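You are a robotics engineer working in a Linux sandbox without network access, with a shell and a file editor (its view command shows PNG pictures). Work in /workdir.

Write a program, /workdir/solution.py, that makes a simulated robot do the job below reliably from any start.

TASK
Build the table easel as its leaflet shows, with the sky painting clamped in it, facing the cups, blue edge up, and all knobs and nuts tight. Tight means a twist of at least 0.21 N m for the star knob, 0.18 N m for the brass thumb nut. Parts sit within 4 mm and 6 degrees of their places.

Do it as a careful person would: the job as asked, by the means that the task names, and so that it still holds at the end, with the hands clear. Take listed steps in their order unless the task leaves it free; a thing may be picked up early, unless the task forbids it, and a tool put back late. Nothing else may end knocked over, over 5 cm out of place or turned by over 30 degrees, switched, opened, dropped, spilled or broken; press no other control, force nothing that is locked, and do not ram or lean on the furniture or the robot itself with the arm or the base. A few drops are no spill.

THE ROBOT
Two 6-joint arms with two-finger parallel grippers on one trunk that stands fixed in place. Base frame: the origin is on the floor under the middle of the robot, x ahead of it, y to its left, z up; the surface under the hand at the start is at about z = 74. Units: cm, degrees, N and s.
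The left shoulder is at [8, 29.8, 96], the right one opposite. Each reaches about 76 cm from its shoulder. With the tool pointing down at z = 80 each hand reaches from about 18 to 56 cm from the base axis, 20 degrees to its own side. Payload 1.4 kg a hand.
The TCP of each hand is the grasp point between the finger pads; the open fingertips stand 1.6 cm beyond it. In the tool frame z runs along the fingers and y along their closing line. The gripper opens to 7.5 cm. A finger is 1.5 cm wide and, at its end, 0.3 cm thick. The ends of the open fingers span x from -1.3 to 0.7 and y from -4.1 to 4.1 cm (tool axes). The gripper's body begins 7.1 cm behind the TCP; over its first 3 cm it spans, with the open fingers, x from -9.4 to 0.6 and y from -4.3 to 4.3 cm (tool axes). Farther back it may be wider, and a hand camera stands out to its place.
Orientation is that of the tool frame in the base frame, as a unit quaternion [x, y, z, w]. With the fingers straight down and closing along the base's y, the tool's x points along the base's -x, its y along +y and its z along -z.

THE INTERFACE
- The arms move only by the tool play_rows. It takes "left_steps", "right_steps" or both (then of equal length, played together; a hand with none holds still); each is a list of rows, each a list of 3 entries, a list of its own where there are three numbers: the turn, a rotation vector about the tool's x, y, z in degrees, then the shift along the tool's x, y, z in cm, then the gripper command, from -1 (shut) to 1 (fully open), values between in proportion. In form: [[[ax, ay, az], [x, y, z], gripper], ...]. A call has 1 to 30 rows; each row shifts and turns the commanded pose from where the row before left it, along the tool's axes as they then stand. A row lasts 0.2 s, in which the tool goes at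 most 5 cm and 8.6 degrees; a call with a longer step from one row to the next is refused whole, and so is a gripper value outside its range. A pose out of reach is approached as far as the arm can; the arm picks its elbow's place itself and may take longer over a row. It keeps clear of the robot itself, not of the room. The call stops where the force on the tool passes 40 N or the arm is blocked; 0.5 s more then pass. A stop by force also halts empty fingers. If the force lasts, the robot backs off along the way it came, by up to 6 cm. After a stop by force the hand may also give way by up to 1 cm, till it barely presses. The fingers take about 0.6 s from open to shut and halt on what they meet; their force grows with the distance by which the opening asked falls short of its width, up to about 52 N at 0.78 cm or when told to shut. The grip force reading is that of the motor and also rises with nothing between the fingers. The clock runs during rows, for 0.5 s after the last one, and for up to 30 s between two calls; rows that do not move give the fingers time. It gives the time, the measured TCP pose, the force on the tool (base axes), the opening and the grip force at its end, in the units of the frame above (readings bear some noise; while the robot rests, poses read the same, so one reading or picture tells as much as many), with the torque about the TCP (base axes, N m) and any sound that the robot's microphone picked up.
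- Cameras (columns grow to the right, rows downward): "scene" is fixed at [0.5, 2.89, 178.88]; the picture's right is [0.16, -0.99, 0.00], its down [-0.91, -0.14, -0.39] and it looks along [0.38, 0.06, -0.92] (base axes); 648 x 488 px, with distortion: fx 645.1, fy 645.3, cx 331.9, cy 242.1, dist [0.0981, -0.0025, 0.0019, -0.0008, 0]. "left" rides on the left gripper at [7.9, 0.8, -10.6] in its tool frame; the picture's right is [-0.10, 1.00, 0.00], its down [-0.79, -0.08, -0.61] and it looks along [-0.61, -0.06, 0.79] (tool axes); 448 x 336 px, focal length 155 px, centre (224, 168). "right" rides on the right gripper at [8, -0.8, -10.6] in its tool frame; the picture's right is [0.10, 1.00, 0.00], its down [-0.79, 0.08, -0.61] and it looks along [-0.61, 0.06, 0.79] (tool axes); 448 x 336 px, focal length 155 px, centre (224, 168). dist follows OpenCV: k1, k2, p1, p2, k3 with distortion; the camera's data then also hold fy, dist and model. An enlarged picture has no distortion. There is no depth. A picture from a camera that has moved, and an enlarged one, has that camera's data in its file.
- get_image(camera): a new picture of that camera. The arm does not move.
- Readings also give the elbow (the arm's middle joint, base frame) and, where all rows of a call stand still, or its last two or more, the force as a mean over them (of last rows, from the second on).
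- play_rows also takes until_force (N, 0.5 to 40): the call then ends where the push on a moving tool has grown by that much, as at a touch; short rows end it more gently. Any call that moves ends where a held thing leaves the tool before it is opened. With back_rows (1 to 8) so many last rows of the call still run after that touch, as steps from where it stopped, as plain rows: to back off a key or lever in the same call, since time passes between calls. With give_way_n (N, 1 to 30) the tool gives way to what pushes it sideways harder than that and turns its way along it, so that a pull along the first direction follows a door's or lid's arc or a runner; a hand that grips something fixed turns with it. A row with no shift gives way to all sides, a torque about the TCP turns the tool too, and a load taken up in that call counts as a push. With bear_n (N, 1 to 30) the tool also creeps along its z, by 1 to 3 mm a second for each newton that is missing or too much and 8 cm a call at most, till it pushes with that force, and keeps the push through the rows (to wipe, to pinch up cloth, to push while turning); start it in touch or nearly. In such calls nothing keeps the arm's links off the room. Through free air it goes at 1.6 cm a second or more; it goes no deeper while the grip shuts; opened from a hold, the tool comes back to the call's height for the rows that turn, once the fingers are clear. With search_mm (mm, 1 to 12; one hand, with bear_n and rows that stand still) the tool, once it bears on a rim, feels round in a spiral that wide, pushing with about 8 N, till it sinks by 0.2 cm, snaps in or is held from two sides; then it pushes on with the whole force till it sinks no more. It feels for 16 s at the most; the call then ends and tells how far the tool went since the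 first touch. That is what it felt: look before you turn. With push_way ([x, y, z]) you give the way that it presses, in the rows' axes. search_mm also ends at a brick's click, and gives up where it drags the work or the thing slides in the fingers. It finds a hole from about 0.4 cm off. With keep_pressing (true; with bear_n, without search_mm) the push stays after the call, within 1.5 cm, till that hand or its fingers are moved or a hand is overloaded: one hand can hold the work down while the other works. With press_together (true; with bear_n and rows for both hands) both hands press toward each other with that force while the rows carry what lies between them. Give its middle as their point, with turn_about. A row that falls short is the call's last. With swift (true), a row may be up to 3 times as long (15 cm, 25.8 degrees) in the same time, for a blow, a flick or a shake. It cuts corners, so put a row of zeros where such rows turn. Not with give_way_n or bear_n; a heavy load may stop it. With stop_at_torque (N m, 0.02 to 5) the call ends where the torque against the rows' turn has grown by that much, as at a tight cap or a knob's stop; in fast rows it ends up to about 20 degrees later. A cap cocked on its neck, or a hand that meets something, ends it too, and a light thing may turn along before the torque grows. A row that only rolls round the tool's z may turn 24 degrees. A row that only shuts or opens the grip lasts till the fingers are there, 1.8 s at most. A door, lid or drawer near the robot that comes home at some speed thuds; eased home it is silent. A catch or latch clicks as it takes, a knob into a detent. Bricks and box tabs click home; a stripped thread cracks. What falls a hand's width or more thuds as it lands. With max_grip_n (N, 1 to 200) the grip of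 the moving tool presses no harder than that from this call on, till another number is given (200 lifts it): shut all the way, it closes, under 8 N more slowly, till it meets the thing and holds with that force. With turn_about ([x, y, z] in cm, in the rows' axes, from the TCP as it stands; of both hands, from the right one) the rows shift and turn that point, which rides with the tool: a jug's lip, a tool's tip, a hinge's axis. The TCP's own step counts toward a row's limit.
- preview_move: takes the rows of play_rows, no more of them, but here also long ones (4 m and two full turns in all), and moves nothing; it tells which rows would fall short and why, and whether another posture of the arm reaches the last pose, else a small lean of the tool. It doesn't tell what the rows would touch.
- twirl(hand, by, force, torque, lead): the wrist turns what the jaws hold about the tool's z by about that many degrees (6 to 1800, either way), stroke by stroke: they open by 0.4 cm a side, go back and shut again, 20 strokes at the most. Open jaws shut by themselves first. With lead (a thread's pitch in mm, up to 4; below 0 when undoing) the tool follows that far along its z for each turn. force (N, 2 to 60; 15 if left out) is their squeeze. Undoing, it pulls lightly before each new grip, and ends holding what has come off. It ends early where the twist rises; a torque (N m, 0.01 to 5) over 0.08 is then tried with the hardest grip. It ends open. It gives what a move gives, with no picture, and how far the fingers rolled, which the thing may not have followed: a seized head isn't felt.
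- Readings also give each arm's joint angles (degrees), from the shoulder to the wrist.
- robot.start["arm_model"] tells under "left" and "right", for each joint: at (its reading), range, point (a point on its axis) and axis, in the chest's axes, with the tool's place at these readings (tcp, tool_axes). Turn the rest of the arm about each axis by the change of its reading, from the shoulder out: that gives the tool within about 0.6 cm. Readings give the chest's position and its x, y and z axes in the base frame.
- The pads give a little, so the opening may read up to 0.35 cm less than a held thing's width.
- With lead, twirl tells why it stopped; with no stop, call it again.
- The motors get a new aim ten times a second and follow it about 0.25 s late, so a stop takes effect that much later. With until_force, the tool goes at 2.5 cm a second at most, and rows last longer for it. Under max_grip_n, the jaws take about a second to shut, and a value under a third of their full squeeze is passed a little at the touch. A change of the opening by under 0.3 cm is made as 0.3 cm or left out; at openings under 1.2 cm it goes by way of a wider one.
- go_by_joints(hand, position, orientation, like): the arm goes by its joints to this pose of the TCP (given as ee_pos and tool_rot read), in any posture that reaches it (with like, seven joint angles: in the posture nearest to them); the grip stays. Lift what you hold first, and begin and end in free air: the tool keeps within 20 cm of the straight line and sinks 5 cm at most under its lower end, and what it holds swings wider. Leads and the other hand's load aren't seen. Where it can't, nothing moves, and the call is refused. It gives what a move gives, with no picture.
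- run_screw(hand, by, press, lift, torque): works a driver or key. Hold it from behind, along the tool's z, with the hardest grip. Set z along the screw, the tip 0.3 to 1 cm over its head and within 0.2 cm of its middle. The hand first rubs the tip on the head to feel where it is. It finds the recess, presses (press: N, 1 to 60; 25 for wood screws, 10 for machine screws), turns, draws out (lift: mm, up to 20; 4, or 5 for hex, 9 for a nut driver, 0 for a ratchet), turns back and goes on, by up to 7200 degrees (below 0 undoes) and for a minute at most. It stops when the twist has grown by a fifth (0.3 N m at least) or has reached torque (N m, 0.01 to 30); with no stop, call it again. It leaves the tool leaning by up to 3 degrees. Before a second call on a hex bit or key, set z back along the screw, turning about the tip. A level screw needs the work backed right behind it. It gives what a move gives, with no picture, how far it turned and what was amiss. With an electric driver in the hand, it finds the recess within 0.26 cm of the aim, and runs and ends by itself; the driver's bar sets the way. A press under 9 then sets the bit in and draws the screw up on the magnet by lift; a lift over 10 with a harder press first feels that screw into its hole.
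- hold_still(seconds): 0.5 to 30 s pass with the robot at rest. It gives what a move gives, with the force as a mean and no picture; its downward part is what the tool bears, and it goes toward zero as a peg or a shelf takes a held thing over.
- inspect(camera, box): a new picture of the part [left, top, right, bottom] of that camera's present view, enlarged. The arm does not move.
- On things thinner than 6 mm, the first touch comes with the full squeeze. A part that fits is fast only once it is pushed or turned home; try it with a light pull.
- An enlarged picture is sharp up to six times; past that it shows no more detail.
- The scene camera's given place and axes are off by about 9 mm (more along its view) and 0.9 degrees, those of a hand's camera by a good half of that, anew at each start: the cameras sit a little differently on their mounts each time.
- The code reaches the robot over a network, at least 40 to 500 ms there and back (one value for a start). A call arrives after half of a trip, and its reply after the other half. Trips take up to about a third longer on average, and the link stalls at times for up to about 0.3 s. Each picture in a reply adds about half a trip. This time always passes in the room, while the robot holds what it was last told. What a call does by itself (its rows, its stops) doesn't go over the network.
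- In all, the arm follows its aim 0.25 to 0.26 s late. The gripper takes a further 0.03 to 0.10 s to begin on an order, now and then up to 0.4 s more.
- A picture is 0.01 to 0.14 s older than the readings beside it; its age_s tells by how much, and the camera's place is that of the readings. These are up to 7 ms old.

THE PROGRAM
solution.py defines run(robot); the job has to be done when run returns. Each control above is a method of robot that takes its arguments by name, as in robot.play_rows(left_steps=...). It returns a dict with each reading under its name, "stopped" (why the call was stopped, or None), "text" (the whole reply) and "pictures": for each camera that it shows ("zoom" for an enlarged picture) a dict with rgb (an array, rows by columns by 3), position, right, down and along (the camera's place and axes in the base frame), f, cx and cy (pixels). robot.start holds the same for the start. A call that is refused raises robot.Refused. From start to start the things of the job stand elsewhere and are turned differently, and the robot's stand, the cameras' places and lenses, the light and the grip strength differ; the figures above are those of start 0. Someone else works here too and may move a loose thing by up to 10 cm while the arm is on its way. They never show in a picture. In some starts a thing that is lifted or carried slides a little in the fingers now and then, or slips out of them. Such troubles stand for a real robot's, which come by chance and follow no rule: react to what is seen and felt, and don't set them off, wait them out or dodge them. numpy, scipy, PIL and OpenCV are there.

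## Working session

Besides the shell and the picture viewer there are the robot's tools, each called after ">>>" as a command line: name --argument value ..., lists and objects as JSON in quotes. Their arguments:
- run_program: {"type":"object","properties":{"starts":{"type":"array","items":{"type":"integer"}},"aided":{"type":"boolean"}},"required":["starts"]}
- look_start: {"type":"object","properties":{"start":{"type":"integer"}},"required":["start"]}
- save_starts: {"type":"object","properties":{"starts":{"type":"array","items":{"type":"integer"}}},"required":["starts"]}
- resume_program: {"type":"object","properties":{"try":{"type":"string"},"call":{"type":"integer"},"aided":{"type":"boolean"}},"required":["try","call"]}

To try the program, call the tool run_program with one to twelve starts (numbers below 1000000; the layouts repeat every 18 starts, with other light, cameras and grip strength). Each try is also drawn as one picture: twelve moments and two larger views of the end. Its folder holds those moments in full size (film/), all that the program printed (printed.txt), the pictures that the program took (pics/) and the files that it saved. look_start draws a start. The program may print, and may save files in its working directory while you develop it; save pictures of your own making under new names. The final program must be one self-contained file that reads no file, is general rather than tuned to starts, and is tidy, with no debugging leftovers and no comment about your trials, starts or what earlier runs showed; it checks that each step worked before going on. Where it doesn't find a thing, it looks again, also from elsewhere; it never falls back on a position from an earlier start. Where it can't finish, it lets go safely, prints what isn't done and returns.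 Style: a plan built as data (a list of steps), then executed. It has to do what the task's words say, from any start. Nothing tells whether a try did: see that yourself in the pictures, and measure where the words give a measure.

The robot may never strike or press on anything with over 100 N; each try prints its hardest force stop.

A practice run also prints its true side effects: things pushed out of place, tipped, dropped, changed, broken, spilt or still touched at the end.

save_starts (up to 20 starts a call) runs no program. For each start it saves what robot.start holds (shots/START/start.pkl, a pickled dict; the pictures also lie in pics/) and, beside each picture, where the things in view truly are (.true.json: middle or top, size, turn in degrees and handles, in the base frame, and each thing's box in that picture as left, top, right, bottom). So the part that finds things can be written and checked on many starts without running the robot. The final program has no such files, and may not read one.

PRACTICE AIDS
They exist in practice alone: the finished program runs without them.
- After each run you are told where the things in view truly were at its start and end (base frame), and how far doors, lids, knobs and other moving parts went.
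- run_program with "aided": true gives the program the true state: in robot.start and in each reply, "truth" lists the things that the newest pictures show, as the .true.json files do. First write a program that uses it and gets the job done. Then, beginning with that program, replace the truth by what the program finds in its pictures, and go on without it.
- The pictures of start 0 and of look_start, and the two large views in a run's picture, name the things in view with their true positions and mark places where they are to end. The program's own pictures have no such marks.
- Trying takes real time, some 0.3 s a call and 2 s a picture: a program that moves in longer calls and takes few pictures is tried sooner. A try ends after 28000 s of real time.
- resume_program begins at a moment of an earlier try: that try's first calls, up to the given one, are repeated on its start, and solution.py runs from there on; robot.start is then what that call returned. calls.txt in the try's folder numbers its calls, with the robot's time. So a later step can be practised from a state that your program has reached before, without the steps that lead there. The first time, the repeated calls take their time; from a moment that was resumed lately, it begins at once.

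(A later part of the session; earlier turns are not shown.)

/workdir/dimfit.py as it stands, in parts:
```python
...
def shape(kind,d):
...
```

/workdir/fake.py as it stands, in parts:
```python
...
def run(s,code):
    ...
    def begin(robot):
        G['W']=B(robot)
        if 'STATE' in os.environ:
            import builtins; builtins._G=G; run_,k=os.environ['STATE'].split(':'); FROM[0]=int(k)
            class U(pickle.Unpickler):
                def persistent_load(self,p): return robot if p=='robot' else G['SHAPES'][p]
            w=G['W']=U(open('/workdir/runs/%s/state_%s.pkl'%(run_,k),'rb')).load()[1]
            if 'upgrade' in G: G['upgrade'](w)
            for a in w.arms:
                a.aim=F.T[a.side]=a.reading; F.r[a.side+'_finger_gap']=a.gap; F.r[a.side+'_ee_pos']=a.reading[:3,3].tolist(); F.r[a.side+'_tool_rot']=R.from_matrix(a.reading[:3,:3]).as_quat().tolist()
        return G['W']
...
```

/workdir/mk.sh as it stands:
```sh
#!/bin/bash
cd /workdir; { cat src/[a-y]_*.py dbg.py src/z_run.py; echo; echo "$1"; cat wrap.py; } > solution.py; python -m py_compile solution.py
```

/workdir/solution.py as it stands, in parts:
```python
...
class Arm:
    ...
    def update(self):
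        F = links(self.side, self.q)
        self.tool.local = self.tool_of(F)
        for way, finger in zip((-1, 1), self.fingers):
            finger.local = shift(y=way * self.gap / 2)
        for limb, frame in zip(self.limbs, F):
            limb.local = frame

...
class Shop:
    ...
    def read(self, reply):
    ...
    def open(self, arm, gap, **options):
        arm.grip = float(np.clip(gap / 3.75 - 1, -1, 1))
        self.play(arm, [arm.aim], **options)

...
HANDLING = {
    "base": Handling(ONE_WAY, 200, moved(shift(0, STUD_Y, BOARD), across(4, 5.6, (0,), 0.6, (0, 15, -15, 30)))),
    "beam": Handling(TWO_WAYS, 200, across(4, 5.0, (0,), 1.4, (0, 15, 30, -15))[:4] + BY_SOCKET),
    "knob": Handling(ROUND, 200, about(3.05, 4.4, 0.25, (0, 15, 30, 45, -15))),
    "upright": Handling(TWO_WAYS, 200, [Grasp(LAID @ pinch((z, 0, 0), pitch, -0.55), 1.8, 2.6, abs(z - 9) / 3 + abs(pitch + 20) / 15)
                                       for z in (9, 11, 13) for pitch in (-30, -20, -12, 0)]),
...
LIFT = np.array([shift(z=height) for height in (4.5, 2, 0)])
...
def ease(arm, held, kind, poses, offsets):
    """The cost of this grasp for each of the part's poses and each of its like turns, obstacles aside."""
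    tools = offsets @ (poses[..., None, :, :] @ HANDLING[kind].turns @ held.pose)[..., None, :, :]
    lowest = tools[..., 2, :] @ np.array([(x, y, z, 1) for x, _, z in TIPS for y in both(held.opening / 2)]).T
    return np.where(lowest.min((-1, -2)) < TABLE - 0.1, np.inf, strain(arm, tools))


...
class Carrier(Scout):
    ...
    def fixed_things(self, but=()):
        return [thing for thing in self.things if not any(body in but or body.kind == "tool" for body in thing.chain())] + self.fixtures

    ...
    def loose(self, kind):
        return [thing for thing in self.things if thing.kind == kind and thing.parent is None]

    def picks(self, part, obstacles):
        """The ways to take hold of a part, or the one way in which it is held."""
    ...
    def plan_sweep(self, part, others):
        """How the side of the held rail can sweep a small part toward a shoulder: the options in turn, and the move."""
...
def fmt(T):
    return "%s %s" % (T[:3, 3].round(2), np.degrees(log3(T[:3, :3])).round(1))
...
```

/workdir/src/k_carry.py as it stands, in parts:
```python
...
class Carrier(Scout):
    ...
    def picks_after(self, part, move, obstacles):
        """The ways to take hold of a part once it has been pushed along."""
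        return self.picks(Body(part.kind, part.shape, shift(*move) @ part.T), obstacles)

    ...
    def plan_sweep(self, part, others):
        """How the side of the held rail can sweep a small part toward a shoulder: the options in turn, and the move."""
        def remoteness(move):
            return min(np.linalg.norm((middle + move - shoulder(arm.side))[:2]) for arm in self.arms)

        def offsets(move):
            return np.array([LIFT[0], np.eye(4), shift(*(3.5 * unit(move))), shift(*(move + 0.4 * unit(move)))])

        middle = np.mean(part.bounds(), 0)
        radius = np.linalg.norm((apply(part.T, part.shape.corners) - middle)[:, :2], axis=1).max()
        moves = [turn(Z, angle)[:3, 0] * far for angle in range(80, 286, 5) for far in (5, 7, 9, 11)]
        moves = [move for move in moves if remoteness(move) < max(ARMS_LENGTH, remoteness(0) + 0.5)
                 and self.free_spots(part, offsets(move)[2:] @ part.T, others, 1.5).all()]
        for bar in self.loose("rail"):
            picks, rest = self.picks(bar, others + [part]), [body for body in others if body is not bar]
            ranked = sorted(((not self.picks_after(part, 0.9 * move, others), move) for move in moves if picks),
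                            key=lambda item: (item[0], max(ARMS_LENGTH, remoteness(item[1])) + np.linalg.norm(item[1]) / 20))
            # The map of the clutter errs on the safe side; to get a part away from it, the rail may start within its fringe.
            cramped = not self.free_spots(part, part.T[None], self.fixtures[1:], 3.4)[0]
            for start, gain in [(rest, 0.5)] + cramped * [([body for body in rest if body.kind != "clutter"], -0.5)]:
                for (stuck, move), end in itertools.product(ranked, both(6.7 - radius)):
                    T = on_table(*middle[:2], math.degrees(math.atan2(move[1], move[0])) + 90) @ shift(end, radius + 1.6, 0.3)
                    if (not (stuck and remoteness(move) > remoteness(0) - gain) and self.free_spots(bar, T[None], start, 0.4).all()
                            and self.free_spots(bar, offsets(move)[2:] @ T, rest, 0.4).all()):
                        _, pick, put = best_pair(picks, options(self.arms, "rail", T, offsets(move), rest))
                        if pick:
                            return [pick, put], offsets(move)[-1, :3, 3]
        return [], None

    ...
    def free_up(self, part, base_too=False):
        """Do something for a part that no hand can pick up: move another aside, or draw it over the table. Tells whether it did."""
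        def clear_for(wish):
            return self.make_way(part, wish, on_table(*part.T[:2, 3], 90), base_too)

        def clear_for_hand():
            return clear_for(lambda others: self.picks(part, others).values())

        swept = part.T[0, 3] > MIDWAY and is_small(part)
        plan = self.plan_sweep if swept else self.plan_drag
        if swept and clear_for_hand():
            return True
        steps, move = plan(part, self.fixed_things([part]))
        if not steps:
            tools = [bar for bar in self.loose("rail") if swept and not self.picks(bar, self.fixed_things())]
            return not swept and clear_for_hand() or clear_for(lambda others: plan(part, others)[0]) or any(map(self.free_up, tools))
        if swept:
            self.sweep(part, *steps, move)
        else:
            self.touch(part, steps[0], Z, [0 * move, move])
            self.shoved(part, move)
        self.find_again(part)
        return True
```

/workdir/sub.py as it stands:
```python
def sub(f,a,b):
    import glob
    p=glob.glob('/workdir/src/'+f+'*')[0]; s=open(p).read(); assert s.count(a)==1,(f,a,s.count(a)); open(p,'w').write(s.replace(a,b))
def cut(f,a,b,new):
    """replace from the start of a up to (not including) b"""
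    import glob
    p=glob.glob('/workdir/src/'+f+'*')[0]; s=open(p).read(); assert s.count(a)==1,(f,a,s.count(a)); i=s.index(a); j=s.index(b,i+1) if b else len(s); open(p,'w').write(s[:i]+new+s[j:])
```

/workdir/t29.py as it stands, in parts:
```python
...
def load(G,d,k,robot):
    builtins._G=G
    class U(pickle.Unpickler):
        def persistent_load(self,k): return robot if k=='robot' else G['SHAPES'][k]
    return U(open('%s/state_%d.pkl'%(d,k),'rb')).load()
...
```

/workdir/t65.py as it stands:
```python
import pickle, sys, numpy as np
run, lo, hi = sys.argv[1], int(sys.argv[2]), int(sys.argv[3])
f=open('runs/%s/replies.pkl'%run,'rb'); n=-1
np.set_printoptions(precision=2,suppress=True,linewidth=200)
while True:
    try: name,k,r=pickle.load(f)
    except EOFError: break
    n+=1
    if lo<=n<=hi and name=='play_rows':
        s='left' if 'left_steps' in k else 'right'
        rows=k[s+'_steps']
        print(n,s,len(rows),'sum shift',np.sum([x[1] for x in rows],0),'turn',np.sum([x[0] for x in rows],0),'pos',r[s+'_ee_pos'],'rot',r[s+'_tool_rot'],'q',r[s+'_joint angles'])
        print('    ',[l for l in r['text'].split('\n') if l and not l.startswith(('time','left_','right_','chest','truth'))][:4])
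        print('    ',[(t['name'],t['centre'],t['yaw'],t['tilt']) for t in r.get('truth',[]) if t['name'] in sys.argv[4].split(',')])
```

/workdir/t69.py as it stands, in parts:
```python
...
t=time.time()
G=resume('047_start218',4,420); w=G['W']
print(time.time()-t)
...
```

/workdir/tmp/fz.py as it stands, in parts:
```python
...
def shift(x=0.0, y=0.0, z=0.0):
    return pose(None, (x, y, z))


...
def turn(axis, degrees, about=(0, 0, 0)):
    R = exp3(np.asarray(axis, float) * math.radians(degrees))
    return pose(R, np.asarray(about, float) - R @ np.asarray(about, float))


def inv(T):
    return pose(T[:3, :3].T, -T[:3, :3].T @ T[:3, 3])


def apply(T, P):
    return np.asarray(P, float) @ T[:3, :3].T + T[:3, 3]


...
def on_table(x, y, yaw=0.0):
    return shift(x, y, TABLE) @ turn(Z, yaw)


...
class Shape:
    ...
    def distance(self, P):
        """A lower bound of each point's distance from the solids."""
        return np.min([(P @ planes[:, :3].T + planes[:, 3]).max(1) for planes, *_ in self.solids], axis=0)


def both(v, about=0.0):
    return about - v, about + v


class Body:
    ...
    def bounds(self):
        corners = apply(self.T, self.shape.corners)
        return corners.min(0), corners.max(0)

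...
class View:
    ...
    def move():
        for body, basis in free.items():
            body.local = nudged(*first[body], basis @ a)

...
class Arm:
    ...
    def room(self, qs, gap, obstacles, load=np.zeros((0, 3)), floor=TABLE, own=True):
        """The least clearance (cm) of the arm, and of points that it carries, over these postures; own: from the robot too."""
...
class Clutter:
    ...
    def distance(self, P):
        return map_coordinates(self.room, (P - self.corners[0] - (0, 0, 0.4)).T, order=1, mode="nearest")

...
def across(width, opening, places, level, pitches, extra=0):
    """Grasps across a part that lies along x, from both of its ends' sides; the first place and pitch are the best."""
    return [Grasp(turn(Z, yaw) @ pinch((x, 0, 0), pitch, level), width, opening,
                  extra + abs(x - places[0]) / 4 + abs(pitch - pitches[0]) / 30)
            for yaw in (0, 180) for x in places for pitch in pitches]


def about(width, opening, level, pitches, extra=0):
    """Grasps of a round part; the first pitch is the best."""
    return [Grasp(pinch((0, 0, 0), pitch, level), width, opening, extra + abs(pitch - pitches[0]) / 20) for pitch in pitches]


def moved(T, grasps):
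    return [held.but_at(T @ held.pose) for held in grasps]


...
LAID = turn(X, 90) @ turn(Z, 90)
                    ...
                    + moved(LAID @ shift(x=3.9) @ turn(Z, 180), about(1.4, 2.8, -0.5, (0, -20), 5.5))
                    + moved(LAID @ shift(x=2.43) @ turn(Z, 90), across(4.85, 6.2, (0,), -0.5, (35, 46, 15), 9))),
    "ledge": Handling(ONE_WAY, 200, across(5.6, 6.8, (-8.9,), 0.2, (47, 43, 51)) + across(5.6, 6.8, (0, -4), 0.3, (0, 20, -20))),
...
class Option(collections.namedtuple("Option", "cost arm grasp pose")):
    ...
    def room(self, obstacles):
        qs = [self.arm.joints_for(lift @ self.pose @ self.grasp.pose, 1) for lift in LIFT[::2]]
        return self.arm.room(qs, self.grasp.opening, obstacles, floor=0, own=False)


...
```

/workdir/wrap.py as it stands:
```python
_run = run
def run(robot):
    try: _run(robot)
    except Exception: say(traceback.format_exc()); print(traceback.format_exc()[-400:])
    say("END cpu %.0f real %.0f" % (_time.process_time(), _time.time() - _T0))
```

```bash
cd /workdir && sed -n 20,188p src/g_find.py; cat tmp/a.txt
```

```text
         "painting": Face(WHITE, 13.8, 18, 1.8, []),
         "cup": Face(STEEL, 3.0, 4.2, 4.2, []),
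         "knob": Face(BLACK, 1.4, 3, 3, []),
         "nut": Face(BRASS, 1.4, 2.6, 2.6, []),
         "peg": Face(STEEL, 4.7, 1.3, 1.3, [])}
REST = {kind: np.eye(4) for kind in FACES} | {"upright": shift(0, -11.8, 0.9) @ turn(X, -90)}
# How a part may lie, the usual way first: the painting comes in a holder, and a peg may topple.
STANCES = {kind: [(face, REST[kind])] for kind, face in FACES.items()}
STANCES["painting"].insert(0, (FACES["painting"], shift(z=HOLDER_FLOOR)))
STANCES["peg"].append((Face(STEEL, 1.2, 1.2, 4.6, []), shift(0, -2.7, 0.7) @ turn(X, -90)))
CELL = 0.4
AREA = np.stack(np.meshgrid(np.arange(10, 80, CELL), np.arange(-50, 62, CELL), indexing="ij"), -1)


def likeness(tints, usual):
    return np.max([np.exp(-0.5 * np.square((tints - np.float32(mean)) / np.float32(spread)).sum(-1)) for mean, spread in usual], 0)


class Sight(View):
    """A view that is kept for later, with its camera and the robot fixed as they stood."""

    def __init__(self, view, robot):
        self.__dict__.update(view.__dict__, camera=Body("camera", None, view.camera.T), charts={})
        self.robot = [body if body.shape is STAND else Body("robot", body.shape, body.T) for body in robot
                      if body.kind != "lens" or body.parent is not view.camera.parent]
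        self.blind = self.cover(self.robot)
        levels = np.log(cv2.GaussianBlur(self.rgb, (0, 0), 0.8).astype(np.float32) + 6)
        self.tints = np.dstack([levels[..., 0] - levels[..., 1], levels[..., 2] - levels[..., 1], levels[..., 1]])
        green = self.tints[::3, ::3][(self.tints[::3, ::3] * (1, 1, -1) < (-0.05, -0.01, -4.3)).all(-1)]
        self.tints -= np.median(green, 0) if len(green) > 200 else np.float32((-0.12, -0.1, 5.2))
        self.mat = likeness(self.tints, MAT)

    def cover(self, bodies):
        """The pixels in which these bodies hide the table, and a rim round them."""
        U = np.stack(np.meshgrid(*(np.arange(2, n, 4) for n in self.size)), -1)
        hidden = self.hidden(self.ground(U, TABLE).reshape(-1, 3), bodies).reshape(U.shape[:2])
        return cv2.resize(cv2.dilate(hidden.astype(np.uint8), np.ones((3, 3))), tuple(self.size), interpolation=cv2.INTER_NEAREST) > 0

    def sample(self, image, P):
        """What an image of this view has at the points, and how sharply it shows them: not at all where it doesn't."""
        Q = apply(inv(self.camera.T), P)
        U = self.project(Q)
        u, v = np.moveaxis(np.clip(U + 0.5, 0, self.size - 1).astype(int), -1, 0)
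        sharp = np.minimum(self.f[0] * Q[..., 2] / (Q * Q).sum(-1), 4.5) ** 2
        return image[v, u], sharp * (self.inside(U, 1) & (Q[..., 2] > 2) & ~self.blind[v, u])


def mean_over(sights, images, P, unseen):
    total, weight = unseen, 1.0
    for sight, image in zip(sights, images):
        values, sharp = sight.sample(image, P)
        total, weight = total + values * sharp, weight + sharp
    return total / weight


def level(z, grid=AREA):
    return np.dstack([grid, np.full(grid.shape[:2], TABLE + z)])


def candidates(face, sights, others):
    """Poses on the table at which a patch of the right size and tint lies, the likeliest first, with their scores."""
    chart = mean_over(sights, [likeness(sight.tints, face.tint) for sight in sights], level(face.height), 0.25)
    if others:
        taken = distances(level(1.0).reshape(-1, 3), others) < 0.2
        chart[taken.reshape(chart.shape)] = 0.0
    mats = [sight.mat for sight in sights]
    chart *= 1 - mean_over(sights, mats, level(face.height), 0.2)
    if face.length == face.width:
        chart -= np.maximum(*(cv2.morphologyEx(chart, cv2.MORPH_OPEN, np.ones(strip)) for strip in ((1, 25), (25, 1))))
    bare = mean_over(sights, mats, level(0), 0.2).astype(np.float32)
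    n = math.ceil(math.hypot(face.length, face.width) / 2 / CELL) + 8
    offsets = np.stack(np.meshgrid(*[np.arange(-n, n + 1) * CELL] * 2, indexing="ij"), -1)
    yaws = [0] if face.length == face.width else range(0, 180, 3)
    scores = []
    for yaw in yaws:
        off = np.abs(offsets @ turn(Z, yaw)[:2, :2])
        out = np.linalg.norm(off, axis=2) - face.width / 2 if len(yaws) == 1 else (off - (face.length / 2, face.width / 2)).max(2)
        inner, rim = np.clip(0.5 - out / CELL, 0, 1), np.clip(1.5 - np.abs(out - 0.8) / CELL, 0, 1)
        round_about = (np.abs(out - 1.8) < 1.2).astype(float)
        contrast = cv2.filter2D(chart.astype(np.float32), -1, inner / inner.sum() - 0.8 * rim / rim.sum())
        scores.append(contrast * np.minimum(1, cv2.filter2D(bare, -1, round_about / round_about.sum()) / 0.35))
    best, way = np.max(scores, 0), np.argmax(scores, 0)
    peaks = np.argwhere((best == cv2.dilate(best, np.ones((7, 7)))) & (best > 0.1))
    peaks = sorted(map(tuple, peaks), key=lambda peak: -best[peak])
    return [(best[peak], on_table(*AREA[peak], yaws[way[peak]])) for peak in peaks]


def blueness(sights, T):
    """How much bluer a painting at T is in front near its top than near its foot."""
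    P = apply(T, [(x, -0.9, z) for z in (11.5, 3.5) for x in (-6, -3, 0, 3, 6)])
    facing = [sight for sight in sights if apply(inv(T), sight.camera.T[:3, 3])[1] < -4]
    blue = mean_over(facing, [sight.tints[..., 1] for sight in facing], P, np.zeros(len(P)))
    return float(np.median(blue[:5]) - np.median(blue[5:]))


def try_at(body, riders, T, rest, sights, others, rng):
    """Fit the body, with what rides on it, to the sights that show it best, beginning at T. Returns its support."""
    body.local = T @ rest
    P = apply(body.T, body.shape.cloud(3.0))
    best = sorted(((sight.sample(sight.blind, P)[1].mean(), k) for k, sight in enumerate(sights)), reverse=True)[:5]
    shown = [sights[k] for sharp, k in best if sharp > 0.2]
    wide = np.clip(np.ptp(body.shape.corners, axis=0).max() / 12, 0.4, 1.2)
    alone = len({tuple(sight.camera.T[:3, 3]) for sight in sights}) == 1
    fit(shown, [body] + riders, {body: play((2 * alone, 2 * alone, 2), (wide, wide, alone))}, others + riders, rng=rng)
    each = np.array([(0, 0)] + [sight.support(part, others + riders + [body]) for sight in shown for part in [body] + riders])
    found = body.local @ inv(rest)
    body.local = on_table(*(T if alone else found)[:2, 3], heading(found)) @ rest
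    return each[:, 0] @ each[:, 1] / (each[:, 1].sum() + 10)


def find(body, riders, sights, others, rng, near=None):
    """Search the sights for the body and leave it at its likeliest place. Returns how good a find that is."""
    best, firm = (0.0, body.local), [other for other in others if is_small(body) or not is_small(other)]
    stances, faced = STANCES[body.kind][:1 if near is None else None], near is not None and body.kind == "painting"
    for face, rest in stances[int(near[2, 3] < TABLE + 0.4):][:1] if faced else stances:
        found = [(score, T) for score, T in candidates(face, sights, others) if near is None or gap_between(near, T)[0] < 26]
        two_ended = face.holes or body.kind == "painting" or rest[2, 2] < 0.5
        for score, T in found[:20]:
            if 0.85 + score / 3 < best[0] and score < found[0][0]:
                break
            for yaw in (180 * (T[:3, 0] @ near[:3, 0] < 0),) if faced else (0, 180) if two_ended else (0,):
                merit = try_at(body, riders, T @ turn(Z, yaw), rest, sights, others, rng) + score / 3
                if near is not None:
                    merit -= gap_between(near, body.local)[0] / 250
                if face.holes and not riders:
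                    tints = [sight.sample(sight.tints, apply(body.T, face.holes)) for sight in sights]
                    merit -= 0.15 * sum(likeness(tint, face.tint) @ sharp for tint, sharp in tints) / (1 + sum(sharp.sum() for _, sharp in tints))
                if body.kind == "painting" and not faced:
                    merit += np.clip(blueness(sights, body.T), -0.3, 0.3) - 0.3
                if clearance(apply(body.T, body.shape.cloud(1.0)), firm, floor=0) < -0.4:
                    merit = 0.0
                note("try", body.kind, round(float(score), 2), round(float(merit), 2), fmt(body.T))
                best = max(best, (merit, body.local), key=lambda item: item[0])
    body.local = best[1]
    return best[0]


def opened(mask, size):
    """The mask without what is narrower than the size."""
    return binary_opening(mask, np.ones((size, size)))


class Clutter:
    """All on the table that is neither mat nor a known thing, as high as the sights leave room for; what is narrow is low."""

    GRID = np.stack(np.meshgrid(np.arange(10.0, 95), np.arange(-70.0, 66), indexing="ij"), -1)
    TOP = 28

    def __init__(self, sights, things):
        mats = [cv2.erode((sight.mat > 0.3).astype(np.uint8), np.ones((2, 2))) for sight in sights]
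        strange = [(mat == 0) & ~sight.cover(things) for sight, mat in zip(sights, mats)]
        clear = np.array([mean_over(sights, mats, level(z + 0.4, self.GRID), 0.0) > 0.12 for z in range(self.TOP)])
        known = distances(level(1.0, self.GRID).reshape(-1, 3), things).reshape(clear[0].shape) < 1.2
        bare = opened(mean_over(sights, mats, level(0, self.GRID), 0.0) + known > 0.4, 3).astype(np.uint8)
        patch = max(cv2.findContours(bare, cv2.RETR_EXTERNAL, cv2.CHAIN_APPROX_SIMPLE)[0], key=cv2.contourArea)
        self.table = cv2.fillConvexPoly(np.zeros_like(bare), cv2.convexHull(patch), 1)
        odd = opened((mean_over(sights, strange, level(0.4, self.GRID), 0.0) > 0.5) & ~clear[0] & ~known & (cv2.erode(self.table, None) > 0), 2)
        filled = odd & ~np.maximum.accumulate(clear, 0)
        filled[5:] &= cv2.dilate(opened(odd, 7).astype(np.uint8), np.ones((7, 7))) > 0
        self.filled = np.moveaxis(filled, 0, -1)
        self.room = distance_transform_edt(~np.pad(self.filled, ((0, 0), (0, 0), (0, 5)))) - 0.7
        self.corners = box_corners(np.r_[self.GRID[0, 0], TABLE], np.r_[self.GRID[-1, -1], TABLE + self.TOP])

    def distance(self, P):
        return map_coordinates(self.room, (P - self.corners[0] - (0, 0, 0.4)).T, order=1, mode="nearest")

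    def bears(self, P):
        """Whether the table lies under the points."""
        return map_coordinates(self.table, (P - self.corners[0]).T[:2], order=0) > 0
```

```bash
cd /workdir && sed -n '/#462 /p' runs/047_start222/log.txt | cut -c1-260 | head -12; sed -n '/#563 /p' runs/047_start222/log.txt | cut -c1-260 | head -12; grep "try peg" runs/047_start222/log.txt | head; python t65.py 047_start222 460 463 "ledge peg" | head; ls runs/047_start222 | head -20 | tr '\n' ' '; cat tmp/a.txt; cat dev.py | head -40
```

```text
 956 #462   study 148 base 0.97/928 beam 0.99/1034 ledge 0.45/1105 clamp 0.98/789 upright 0.96/703 upright 0.95/813 rail 0.99/476 painting 0.92/933 cup 0.72/192 cup 0.64/269 knob 0.58/182 knob 0.61/185 nut 0.84/148 nut 0.72/187 peg 0.32/133 peg 0.60/80
 956 #462 again peg 0.76 [61.73 12.95 74.7 ] [ -29.8  110.3 -110.3] [61.92 13.81 74.  ] [0. 0. 0.]
 956 #462 relay peg inf inf
 956 #462 shift nut left 1 [45. 18. 74.] [  0.   0. -75.]
1180 #563   study 178 base 0.93/203 beam 0.95/143 ledge 0.72/134 clamp 0.93/84 upright 0.91/119 upright 0.70/94 painting 0.82/190 cup 0.80/15 knob 0.94/18 knob 0.79/28 nut 0.80/15 peg 0.67/27
1180 #563 again peg 0.8 [61.89 13.25 74.7 ] [ -28.7  111.  -111. ] [59.65 17.38 74.7 ] [ -28.7  111.  -111. ]
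1180 #563 relay peg inf inf
1180 #563 sweep peg left 14 [58.54  8.66 74.3 ] [ 0.  0. 30.] [-2.7  4.7  0. ]
463 left 1 sum shift [0. 0. 0.] turn [0. 0. 0.] pos [7.02, 60.82, 107.88] rot [0.694, -0.691, -0.149, -0.138] q [-87.4, -0.1, 0.0, 82.3, 74.5, 92.0, 2.5]
     ["left joints allow a turn about the tool's z of: [120.0, -120.0]"]
     [('ledge peg', [25.4, 24.9, 76.4], -160.0, 0), ('ledge peg', [63.4, 10.9, 74.7], -152.0, 90)]
calls.txt film film.png log.txt pics printed.txt replies.pkl solution.py state_0.pkl state_1.pkl state_10.pkl state_11.pkl state_12.pkl state_13.pkl state_2.pkl state_3.pkl state_4.pkl state_5.pkl state_6.pkl state_7.pkl import pickle,glob,json,sys,time
for f in sorted(glob.glob('/workdir/src/[a-y]_*.py')): exec(compile(open(f).read(),f,'exec'))
np.set_printoptions(precision=2,suppress=True,linewidth=170)
def draw(view,bodies,screens=None,scale=1,gamma=1):
    im=cv2.resize((255*(view.rgb/255)**gamma).astype(np.uint8),None,fx=scale,fy=scale,interpolation=cv2.INTER_CUBIC)
    for b in bodies:
        P,D=view.visible(b,screens if screens is not None else bodies,spacing=3.0/min(scale,1.5))
        if len(P)==0: continue
        U,N,_,Q=view.normals(b.T,P,D); o,w=view.edges_near(U,N,2)
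        for u,oo,ww in zip(U,o,w):
            p=((u+.5)*scale-.5)*16
            cv2.circle(im,(int(p[0]),int(p[1])),14,(0,255,255) if ww>0 and abs(oo)<1 else (255,0,0),-1,cv2.LINE_AA,4)
    return im
def sheet(ims,path='tmp/a.png',cols=3,size=None):
    h=max(i.shape[0] for i in ims);w=max(i.shape[1] for i in ims)
    W=np.zeros((h*((len(ims)+cols-1)//cols),w*cols,3),np.uint8)
    for k,i in enumerate(ims): W[k//cols*h:k//cols*h+i.shape[0],k%cols*w:k%cols*w+i.shape[1]]=i
    cv2.imwrite(path,W[...,::-1])
def shift_search(view,bodies,screens,R=60,step=1):
    US=[];NS=[]
    for b in bodies:
        P,D=view.visible(b,screens,spacing=6)
        if len(P): U,N,_,Q=view.normals(b.T,P,D); US.append(U);NS.append(N)
    if not US: return None,0
    U=np.vstack(US);N=np.vstack(NS)
    k=np.random.default_rng(0).permutation(len(U))[:200];U=U[k];N=N[k]
    g=np.stack(np.meshgrid(np.arange(-R,R+1,step),np.arange(-R,R+1,step)),-1).reshape(-1,2)
    S=view.response(U[:,None]+g[None],N); S=(S/(S+5)).mean(0)
    d=g[S.argmax()]; c=U.mean(0)
    a,b=unit(view.rays(c+d)),unit(view.rays(c))
    T=view.camera.T.copy(); T[:3,:3]=exp3(np.cross(a,b))@T[:3,:3]; view.camera.place(T)
    return d,S.max()
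NAMES={'easel base':'base','foot beam':'beam','star knob':'knob','easel upright':'upright','ledge peg':'peg','canvas ledge':'ledge','sky painting':'painting','top clamp':'clamp','head rail':'rail','brass thumb nut':'nut','dipper cup':'cup'}
def truth_pose(t):
    T=on_table(t['centre'][0],t['centre'][1],t['yaw'])
    if t['name']=='easel upright': T=T@shift(0,-13.1,.9)@turn(X,-90)
    if t['name']=='sky painting': T=T@shift(z=.8)
    return T
def start_truth(s):
    T={}
```

```bash
cd /workdir && sleep 30; cat tmp/a.txt; grep -v "study\|  play\|turned\|align\|seen" tmp/fake6/log.txt | tail | cut -c1-150; grep -v "not where it was" tmp/mv1.txt | tail -n +45
```

```text
Stopped, because no hand can bring the peg to its seat. Not done: mount left peg; mount ledge; mount painting; mount top clamp; mount head rail; mount left nut; tighten left nut; mount right nut; tighten right nut; mount left cup; mount right cup.
== 6 75s sim 108 pics 26 calls 25
   0 #0 TROUBLE mount no hand can bring the peg to its seat 
   0 #0 TROUBLE mount no hand can bring the peg to its seat 
  66 #15 TROUBLE mount no hand can bring the peg to its seat 
  66 #15 TROUBLE mount no hand can bring the peg to its seat 
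  66 #15 TROUBLE mount no hand can bring the peg to its seat 
 108 #25 TROUBLE mount no hand can bring the peg to its seat 
 108 #25 TROUBLE mount no hand can bring the peg to its seat 
 108 #25 TROUBLE mount no hand can bring the peg to its seat 
   0 #0 STEP 13 mount left peg cpu 0
   0 #0 TROUBLE mount no hand can bring the peg to its seat 
   0 #0 TROUBLE mount no hand can bring the peg to its seat 
  66 #15 TROUBLE mount no hand can bring the peg to its seat 
  66 #15 TROUBLE mount no hand can bring the peg to its seat 
  66 #15 TROUBLE mount no hand can bring the peg to its seat 
 108 #25 TROUBLE mount no hand can bring the peg to its seat 
 108 #25 TROUBLE mount no hand can bring the peg to its seat 
 108 #25 TROUBLE mount no hand can bring the peg to its seat 
 108 #25 END cpu 75 real 75
== 15 96s sim 1478 pics 357 calls 542
  62 #19 moved knob [ 36.47 -28.59  74.  ] [0. 0. 0.] [ 38.8  -33.26  74.  ] [0. 0. 0.]
1139 #411 moved nut [63.22 19.51 74.  ] [ 0.  0. -0.] [64.77 17.11 74.  ] [ 0.  0. -0.]
1365 #511 moved cup [ 44.49 -30.76  74.  ] [0. 0. 0.] [ 45.15 -33.43  74.  ] [0. 0. 0.]
The easel is built.
== 1 59s sim 1568 pics 371 calls 562
  66 #20 moved knob [ 54.68 -23.22  74.  ] [ 0.  0. -0.] [ 52.73 -25.29  74.  ] [ 0.  0. -0.]
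 256 #92 moved knob [55.64 -7.53 74.  ] [ 0.  0. -0.] [56.89 -4.85 74.  ] [ 0.  0. -0.]
 514 #189 moved upright [32.44 28.5  74.9 ] [-67.5  71.9 -71.9] [29.21 28.69 74.9 ] [-67.5  71.9 -71.9]
 699 #238 moved peg [68.53 24.58 74.  ] [0. 0. 0.] [68.83 25.25 74.7 ] [-89.4  12.3 -12.3]
 996 #335 moved rail [ 31.75 -11.1   74.  ] [ 0.   0.  84.7] [30.44 -8.69 74.  ] [ 0.   0.  84.7]
The easel is built.
== 8 97s sim 1491 pics 352 calls 531
 485 #185 moved upright [27.03 38.28 74.9 ] [-69.3  69.3 -69.3] [24.29 38.1  74.9 ] [-69.3  69.3 -69.3]
 820 #283 moved clamp [ 44.   -10.47  74.  ] [ -0.   -0.  -90.1] [ 44.19 -13.26  74.  ] [ -0.   -0.  -90.1]
 886 #304 moved rail [26.82 -7.93 74.  ] [ 0.   0.  80.2] [ 24.52 -13.1   74.  ] [ 0.   0.  80.2]
1418 #511 moved cup [ 31.35 -22.81  74.  ] [0. 0. 0.] [ 27.44 -18.49  74.  ] [0. 0. 0.]
The easel is built.
== 9 96s sim 1491 pics 350 calls 531
 219 #85 moved knob [ 60.09 -19.58  74.  ] [ 0.  0. -0.] [ 62.56 -22.21  74.  ] [ 0.  0. -0.]
 485 #181 moved upright [27.36 33.66 74.9 ] [-69.3  69.3 -69.3] [23.55 37.06 74.9 ] [-69.3  69.3 -69.3]
 693 #236 moved ledge [38.14 49.06 74.  ] [ 0.   0.  10.7] [33.07 45.88 74.  ] [ 0.   0.  10.7]
 899 #305 moved rail [27.64 -8.05 74.  ] [ 0.   0.  85.4] [24.   -7.82 74.  ] [ 0.   0.  85.4]
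The easel is built.
== 16 232s sim 1689 pics 378 calls 586
  17 #4 moved beam [23.23 15.51 74.  ] [ 0.  0. 99.] [27.78 13.75 74.  ] [ 0.  0. 99.]
  68 #22 moved knob [31.26 -6.18 74.  ] [ 0.  0. -0.] [28.28 -8.66 74.  ] [ 0.  0. -0.]
 248 #92 moved knob [51.89  7.99 74.  ] [ 0.  0. -0.] [54.99 11.05 74.  ] [ 0.  0. -0.]
 270 #97 moved peg [57.19  8.48 74.  ] [0. 0. 0.] [52.57  5.28 74.7 ] [-54.  89. -89.]
 463 #170 moved clamp [39.48 -6.46 74.  ] [ -0.   -0.  -96.8] [ 39.11 -10.92  74.  ] [ -0.   -0.  -96.8]
 484 #175 moved base [38.73 16.64 74.  ] [  0.    0.  -83.9] [35.84 14.82 74.  ] [  0.    0.  -83.9]
 721 #248 moved peg [54.88  2.1  74.  ] [ 0.  0. -0.] [47.18  1.78 74.7 ] [-83.2  40.7 -40.7]
1119 #367 moved rail [22.81 -7.52 74.  ] [ 0.   0.  97.9] [25.44 -3.83 74.  ] [ 0.   0.  97.9]
Terminated                 SRC=/workdir/tmp/fz.py MOVE=1 K='TROUBLE|Error|File|LIMIT|moved|sweep|touch [^lc]|Stopped' nice python fake.py $s
Terminated                 SRC=/workdir/tmp/fz.py MOVE=1 K='TROUBLE|Error|File|LIMIT|moved|sweep|touch [^lc]|Stopped' nice python fake.py $s
Terminated                 SRC=/workdir/tmp/fz.py MOVE=1 K='TROUBLE|Error|File|LIMIT|moved|sweep|touch [^lc]|Stopped' nice python fake.py $s
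```

```bash
cd /workdir && cat > probe.py <<'E'
import pickle, builtins, os, time, numpy as np, sys
os.makedirs('/workdir/tmp/replay',exist_ok=True); code=open('/workdir/solution.py').read(); os.chdir('/workdir/tmp/replay')
G={'__name__':'sol'}; exec(compile(code,'solution.py','exec'),G); builtins._G=G
class U(pickle.Unpickler):
    def persistent_load(self,p): return None if p=='robot' else G['SHAPES'][p]
def state(run,k): return U(open('/workdir/runs/%s/state_%d.pkl'%(run,k),'rb')).load()[1]
globals().update({k:v for k,v in G.items() if not k.startswith('__')})
E
cat > t71.py <<'E'
from probe import *
w=state('047_start222',13)
for th in w.things: print(th.kind,fmt(th.T),th.parent and th.parent.kind)
p=w.loose('peg')[0]; gs=HANDLING['peg'].grasps
def show(d): return [(a.side,gs.index(g),round(o.cost,1)) for (a,g),o in d.items()]
print('none',show(w.picks(p,[])),'fix',show(w.picks(p,w.fixtures)),'all',show(w.picks(p,w.fixed_things())))
for o in w.fixed_things([p]): print(o.kind,len(w.picks(p,[o])),end='; ')
print()
for k,g in enumerate(gs): print(k,[round(float(ease(a,g,'peg',p.T,LIFT).min()),1) for a in w.arms],end=' ')
print('rail',len(w.picks(w.loose('rail')[0],w.fixed_things())))
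t=time.time(); print(w.plan_sweep(p,w.fixed_things([p])),time.time()-t)
t=time.time(); print(w.plan_sweep(p,w.fixtures+w.loose('rail')),time.time()-t)
E
timeout 300 python t71.py
```

```text
base [35.93 11.87 74.  ] [  0.    0.  -50.4] None
beam [38.88 14.2  75.97] [  0.   0. -50.] base
ledge [54.2  39.16 74.  ] [  0.    0.  -59.8] None
clamp [55.84 -3.92 74.  ] [  0.    0.  -88.8] None
upright [42.08 10.36 76.05] [ -0.3  -0.3 -49.9] base
upright [35.63 18.04 76.02] [ -0.1  -0.3 -50.8] base
rail [ 23.2  -13.03  74.  ] [ -0.   -0.  -94.3] None
painting [ 46.23 -17.01  74.8 ] [  0.    0.  -85.9] None
cup [ 39.24 -26.14  74.  ] [0.  0.  0.1] None
cup [29.56 -8.53 74.  ] [0.  0.  0.2] None
knob [45.2   6.57 79.63] [  0.    0.  -50.4] base
knob [32.44 21.96 79.6 ] [  0.    0.  -50.4] base
nut [45.23 17.94 74.  ] [  0.   0. -75.] None
nut [ 36.54 -16.44  74.  ] [ 0.  0. -0.] None
peg [62.52 13.59 74.7 ] [ -29.   110.8 -110.8] None
peg [43.34 11.47 81.25] [ 31.9 -87.   31.3] base
none [('left', 18, np.float64(0.9)), ('left', 17, np.float64(0.8)), ('left', 8, np.float64(0.7)), ('left', 16, np.float64(0.6))] fix [] all []
base 3; beam 4; ledge 4; clamp 4; upright 1; upright 0; rail 4; painting 4; cup 4; cup 4; knob 4; knob 4; nut 4; nut 4; peg 4; robot 4; clutter 0; holder 4; 
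0 [inf, inf] 1 [inf, inf] 2 [inf, inf] 3 [inf, inf] 4 [inf, inf] 5 [inf, inf] 6 [inf, inf] 7 [inf, inf] 8 [0.7, inf] 9 [inf, inf] 10 [inf, inf] 11 [inf, inf] 12 [inf, inf] 13 [inf, inf] 14 [inf, inf] 15 [inf, inf] 16 [0.6, inf] 17 [0.8, inf] 18 [0.9, inf] 19 [inf, inf] 20 [inf, inf] 21 [inf, inf] rail 38
([], None) 2.5582704544067383
([], None) 2.7375900745391846
```

```bash
cd /workdir && cat > t71.py <<'E'
from probe import *
w=state('047_start222',13)
H=w.clutter.filled.sum(-1)
print('    '+''.join('%3d'%y for y in range(-6,30)))
for x in range(56,78): print('%3d '%x+''.join('%3s'%(H[x-10,y+70] or '.') for y in range(-6,30)))
E
timeout 300 python t71.py; python - <<'E'
from PIL import Image
im=Image.open('/workdir/runs/047_start222/film.png'); print(im.size)
E
ls runs/047_start222/pics | head -5; ls runs/047_start222/film
```

```text
     -6 -5 -4 -3 -2 -1  0  1  2  3  4  5  6  7  8  9 10 11 12 13 14 15 16 17 18 19 20 21 22 23 24 25 26 27 28 29
 56   .  .  .  .  .  .  .  .  .  .  .  .  .  .  .  .  .  .  .  .  .  .  .  .  .  .  .  .  .  .  .  .  .  .  .  .
 57   .  .  .  .  .  .  .  .  .  .  .  .  .  .  .  .  .  .  .  .  .  .  .  .  .  .  .  .  .  .  .  .  .  .  .  .
 58   .  .  .  .  .  .  .  .  .  .  .  .  .  .  .  .  .  .  .  .  .  .  .  .  .  .  .  .  .  .  .  .  .  .  .  .
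 59   .  .  .  .  .  .  .  .  .  .  .  .  .  .  .  .  .  .  .  .  .  .  .  .  .  .  .  .  .  .  .  .  .  .  .  .
 60   .  .  .  .  .  .  .  .  .  .  .  .  .  .  .  .  .  .  .  .  .  .  .  .  .  .  .  .  .  .  .  .  .  .  .  .
 61   .  .  .  .  .  .  .  .  .  .  .  .  .  .  .  .  .  .  .  .  .  .  .  .  .  .  .  .  .  .  .  .  .  .  .  .
 62   .  .  .  .  .  .  .  .  .  .  .  .  .  .  .  .  .  .  .  .  .  .  .  .  .  .  .  .  .  .  .  .  .  .  .  .
 63   .  .  .  .  .  .  .  .  .  .  .  .  .  .  .  .  .  .  .  .  .  .  .  .  .  .  .  .  .  .  .  .  .  .  .  .
 64   .  .  .  .  .  .  .  .  .  .  .  .  .  .  .  .  .  .  .  .  .  .  .  .  .  .  .  .  .  .  .  .  .  .  .  .
 65   .  .  .  .  .  .  .  .  .  .  .  .  .  .  .  .  .  .  .  .  .  .  .  .  .  .  .  .  .  .  .  .  .  .  .  .
 66   .  .  .  .  .  .  .  .  .  . 28 28 28 28 28 28 28 28 28 28 28 28 28 28 28 28 28 28 28 28 28 28 28 28 28 28
 67   .  .  .  .  .  .  .  .  .  . 28 28 28 28 28 28 28 28 28 28 28 28 28 28 28 28 28 28 28 28 28 28 28 28 28 28
 68   .  .  .  .  .  .  .  .  .  . 28 28 28 28 28 28 28 28 28 28 28 28 28 28 28 28 28 28 28 28 28 28 28 28 28 28
 69   .  .  .  .  .  .  .  .  .  . 28 28 28 28 28 28 28 28 28 28 28 28 28 28 28 28 28 28 28 28 28 28 28 28 28 28
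 70   .  .  .  .  .  .  .  .  .  . 28 28 28 28 28 28 28 28 28 28 28 28 28 28 28 28 28 28 28 28 28 28 28 28 28 28
 71   .  .  .  .  .  .  .  .  .  . 28 28 28 28 28 28 28 28 28 28 28 28 28 28 28 28 28 28 28 28 28 28 28 28 28 28
 72   .  .  .  .  .  .  .  .  .  . 28 28 28 28 28 28 28 28 28 28 28 28 28 28 28 28 28 28 28 28 28 28 28 28 28 28
 73   .  .  .  .  .  .  .  .  .  . 28 28 28 28 28 28 28 28 28 28 28 28 28 28 28 28 28 28 28 28 28 28 28 28 28 28
 74   .  .  .  .  .  .  .  .  .  . 28 28 28 28 28 28 28 28 28 28 28 28 28 28 28 28 28 28 28 28 28 28 28 28 28 28
 75   .  .  .  .  .  .  .  .  .  . 28 28 28 28 28 28 28 28 28 28 28 28 28 28 28 28 28 28 28 28 28 28 28 28 28 28
 76   .  .  .  .  .  .  .  .  .  . 28 28 28 28 28 28 28 28 28 28 28 28 28 28 28 28 28 28 28 28 28 28 28 28 28 28
 77   .  .  .  .  .  .  .  .  .  . 11 28 28 28 28 28 28 28 28 28 28 28 28 28 28 28 28 28 28 28 28 28 28 28 28  .
(1280, 1000)
000_left.json
000_left.png
000_right.json
000_right.png
000_scene.json
00_0s.png
01_71s.png
02_139s.png
03_219s.png
04_349s.png
05_490s.png
06_755s.png
07_998s.png
08_1236s.png
09_1532s.png
10_1789s.png
11_2123s.png
```

View /workdir/runs/047_start222/film.png

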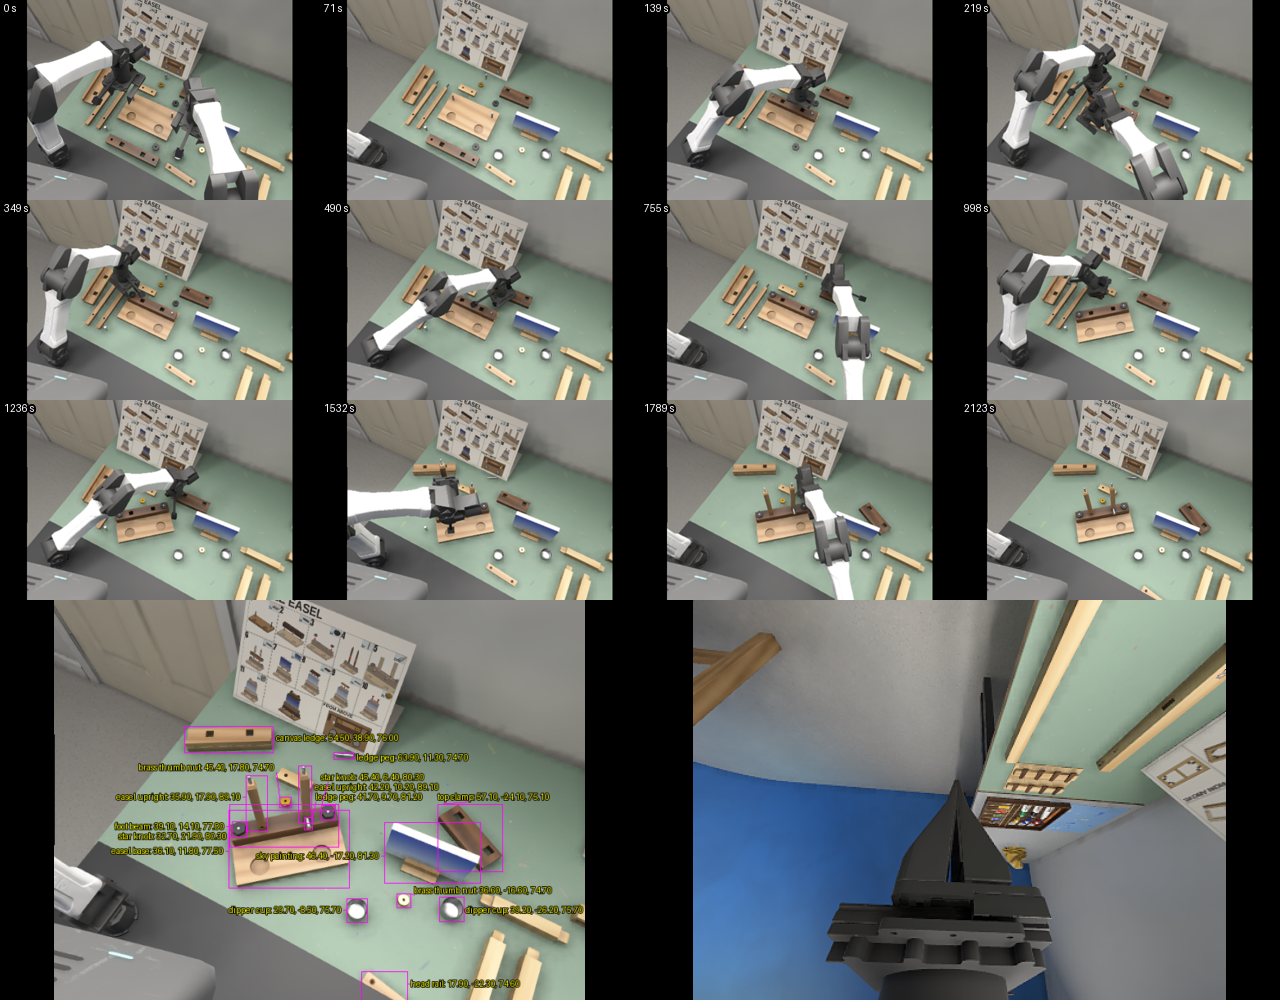

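```bash
cd /workdir && python - <<'E'
from sub import *
sub('j_', '''                    + moved(LAID @ shift(x=2.43) @ turn(Z, 90), across(4.85, 6.2, (0,), -0.5, (35, 46, 15), 9))),''',
'''                    + moved(LAID @ shift(x=1.5), about(0.78, 2.4, -0.5, (35, 46), 9))
                    + moved(LAID @ shift(x=2.43) @ turn(Z, 90), across(4.85, 6.2, (0,), -0.5, (35, 46, 15), 9))),''')
sub('k_','''        middle = np.mean(part.bounds(), 0)
        radius = np.linalg.norm((apply(part.T, part.shape.corners) - middle)[:, :2], axis=1).max()
''','''        def start_of(move, end):
            T = on_table(*middle[:2], math.degrees(math.atan2(move[1], move[0])) + 90)
            x, y, _ = apply(inv(T) @ part.T, part.shape.corners).max(0)
            return T @ shift(end * (6.7 - x), y + 1.6, 0.3)

        middle = np.mean(part.bounds(), 0)
''')
sub('k_','''itertools.product(ranked, both(6.7 - radius)):
                    T = on_table(*middle[:2], math.degrees(math.atan2(move[1], move[0])) + 90) @ shift(end, radius + 1.6, 0.3)
''','''itertools.product(ranked, (-1, 1)):
                    T = start_of(move, end)
''')
E
./mk.sh; cat > t71.py <<'E'
from probe import *
for k in (10,13):
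    w=state('047_start222',k)
    p=[p for p in w.loose('peg') if p.T[0,3]>55][0]; gs=HANDLING['peg'].grasps
    def show(d): return [(a.side,gs.index(g),round(o.cost,1)) for (a,g),o in d.items()]
    print('none',show(w.picks(p,[])),'fix',show(w.picks(p,w.fixtures)),'all',show(w.picks(p,w.fixed_things())))
    t=time.time(); st,mv=w.plan_sweep(p,w.fixed_things([p])); print(st and (st[0].arm.side,fmt(st[1].pose)),mv,time.time()-t)
    t=time.time(); st,mv=w.plan_sweep(p,w.fixtures+w.loose('rail')); print(st and (st[0].arm.side,fmt(st[1].pose)),mv,time.time()-t)
w=state('047_start218',4)
k=w.loose('knob')[0]
for xy in ((69.5,9.9),(68.3,5.2),(64.7,-3.2)):
    k.local=on_table(*xy,0)
    t=time.time(); st,mv=w.plan_sweep(k,w.fixed_things([k])); print(xy,st and (st[0].arm.side,fmt(st[1].pose)),mv,mv is not None and len(w.picks_after(k,.9*mv,w.fixed_things([k]))),time.time()-t)
E
timeout 300 python t71.py; grep -v "not where it was" tmp/mv1.txt | tail -n +78
```

```text
none [('left', 16, np.float64(1.4)), ('left', 20, np.float64(0.9)), ('left', 19, np.float64(0.8)), ('left', 18, np.float64(0.7)), ('left', 8, np.float64(0.6)), ('left', 17, np.float64(0.6))] fix [] all []
[] None 3.929758071899414
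[] None 4.224825620651245
none [('left', 16, np.float64(1.5)), ('left', 20, np.float64(0.9)), ('left', 19, np.float64(0.8)), ('left', 8, np.float64(0.7)), ('left', 18, np.float64(0.6)), ('left', 17, np.float64(0.6))] fix [] all []
[] None 3.8167951107025146
[] None 3.989978313446045
(69.5, 9.9) [] None False 2.513981342315674
(68.3, 5.2) [] None False 3.9536964893341064
(64.7, -3.2) [] None False 4.499415397644043
Terminated                 SRC=/workdir/tmp/fz.py MOVE=1 K='TROUBLE|Error|File|LIMIT|moved|sweep|touch [^lc]|Stopped' nice python fake.py $s
Terminated                 SRC=/workdir/tmp/fz.py MOVE=1 K='TROUBLE|Error|File|LIMIT|moved|sweep|touch [^lc]|Stopped' nice python fake.py $s
Terminated                 SRC=/workdir/tmp/fz.py MOVE=1 K='TROUBLE|Error|File|LIMIT|moved|sweep|touch [^lc]|Stopped' nice python fake.py $s
The easel is built.
== 4 126s sim 1574 pics 364 calls 560
  17 #4 moved beam [21.77  4.78 74.  ] [ 0.   0.  91.1] [24.12  5.64 74.  ] [ 0.   0.  91.1]
 252 #91 moved knob [55.41 -0.69 74.  ] [0. 0. 0.] [59.62  2.35 74.  ] [0. 0. 0.]
 261 #93 sweep knob left 2 [54.71  5.89 74.3 ] [ 0.  0. -5.] [-0.5 -5.4  0. ]
 527 #191 moved base [39.14  7.73 74.  ] [ -0.   -0.  -90.6] [38.19 11.29 74.  ] [ -0.   -0.  -90.6]
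 757 #255 moved peg [58.9  28.87 74.  ] [0. 0. 0.] [55.57 29.55 74.7 ] [-83.9 -38.5  38.5]
1466 #528 moved cup [ 44.67 -25.02  74.  ] [ 0.  0. -0.] [ 44.42 -22.25  74.  ] [ 0.  0. -0.]
```

```bash
cd /workdir && python - <<'E'
from sub import *
sub('g_','''    def bears(self, P):''','''    def trim(self, P):
        """The map errs on the safe side: take it more tightly round points that lie hard by it. Tells whether it did."""
        near = (np.linalg.norm(self.GRID - P[:, :2].mean(0), axis=-1) < 10) & (self.distance(P).min() < 3) & ~self.trimmed
        self.room[near] += 1.1
        self.trimmed = self.trimmed | near
        return near.any()

    def bears(self, P):''')
sub('g_','''    TOP = 28
''','''    TOP = 28
    trimmed = np.zeros(GRID.shape[:2], bool)
''')
sub('k_','''            return not swept and clear_for_hand() or clear_for(lambda others: plan(part, others)[0]) or any(map(self.free_up, tools))
''','''            return (not swept and clear_for_hand() or clear_for(lambda others: plan(part, others)[0])
                    or any(map(self.free_up, tools)) or self.clutter.trim(apply(part.T, part.shape.corners)))
''')
s=open('fake.py').read()
s=s.replace("            if 'upgrade' in G: G['upgrade'](w)\n","            if 'upgrade' in G: G['upgrade'](w)\n            if 'PUT' in os.environ: exec(os.environ['PUT'],G|{'w':w})\n")
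open('fake.py','w').write(s)
E
./mk.sh; pkill -f fake.py; sleep 0.5; pkill -f fake.py; sleep 0.5; pkill -f fake.py; sleep 0.5;  pkill -f fake.py; export OMP_NUM_THREADS=1; export K='TROUBLE|sweep|shift|choose|touch|Error|STEP (9|1[0-4])'; (STATE=047_start222:10 PUT='PLAN[10:10]=[PLAN[9]]' UPTO=14 timeout 200 python fake.py 6 > tmp/a.txt 2>&1 &);  STATE=047_start218:4 UPTO=4 PUT='w.loose("knob")[0].local=on_table(69.5,9.9,0)' timeout 200 python fake.py 2; cat tmp/a.txt
```

```text
The easel is built.
== 2 57s sim 210 pics 51 calls 70
   0 #0 shift peg left 6 [36.  3. 74.] [  0.   0. -45.]
  32 #11 sweep knob left 14 [65.25 14.25 74.3 ] [  0.   0. -15.] [-1.4 -5.2  0. ]
  87 #29 sweep knob left 14 [64.84 10.24 74.3 ] [  0.   0. -25.] [-4.  -8.5  0. ]
 141 #47 shift painting right 8 [ 45. -18.  74.] [  0.   0. 180.]
 181 #59 choose knob 5.7 right 3
 210 #70 STEP 9 lay_ready  cpu 57
 210 #70 STEP 10 mount right upright cpu 57
 210 #70 STEP 11 mount left upright cpu 57
 210 #70 STEP 12 mount right peg cpu 57
 210 #70 STEP 13 mount left peg cpu 57
 210 #70 STEP 14 mount ledge cpu 57
The easel is built.
== 6 29s sim 316 pics 106 calls 89
   0 #0 STEP 9 lay_ready  cpu 0
   0 #0 STEP 10 lay_ready  cpu 0
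   0 #0 shift peg left 17 [40.91 -7.09 74.7 ] [-57.1 -99.  110.4]
  39 #13 STEP 11 mount right upright cpu 19
  39 #13 choose upright 2.6 left 1
  88 #26 STEP 12 mount left upright cpu 19
  88 #26 choose upright 3.4 left 5
 148 #42 STEP 13 mount right peg cpu 20
 148 #42 choose peg 3.6 left 0
 222 #61 STEP 14 mount left peg cpu 23
 222 #61 shift peg right 11 [ 21. -33.  74.] [  0.   0. 165.]
 265 #74 choose peg 1.4 right 0
```

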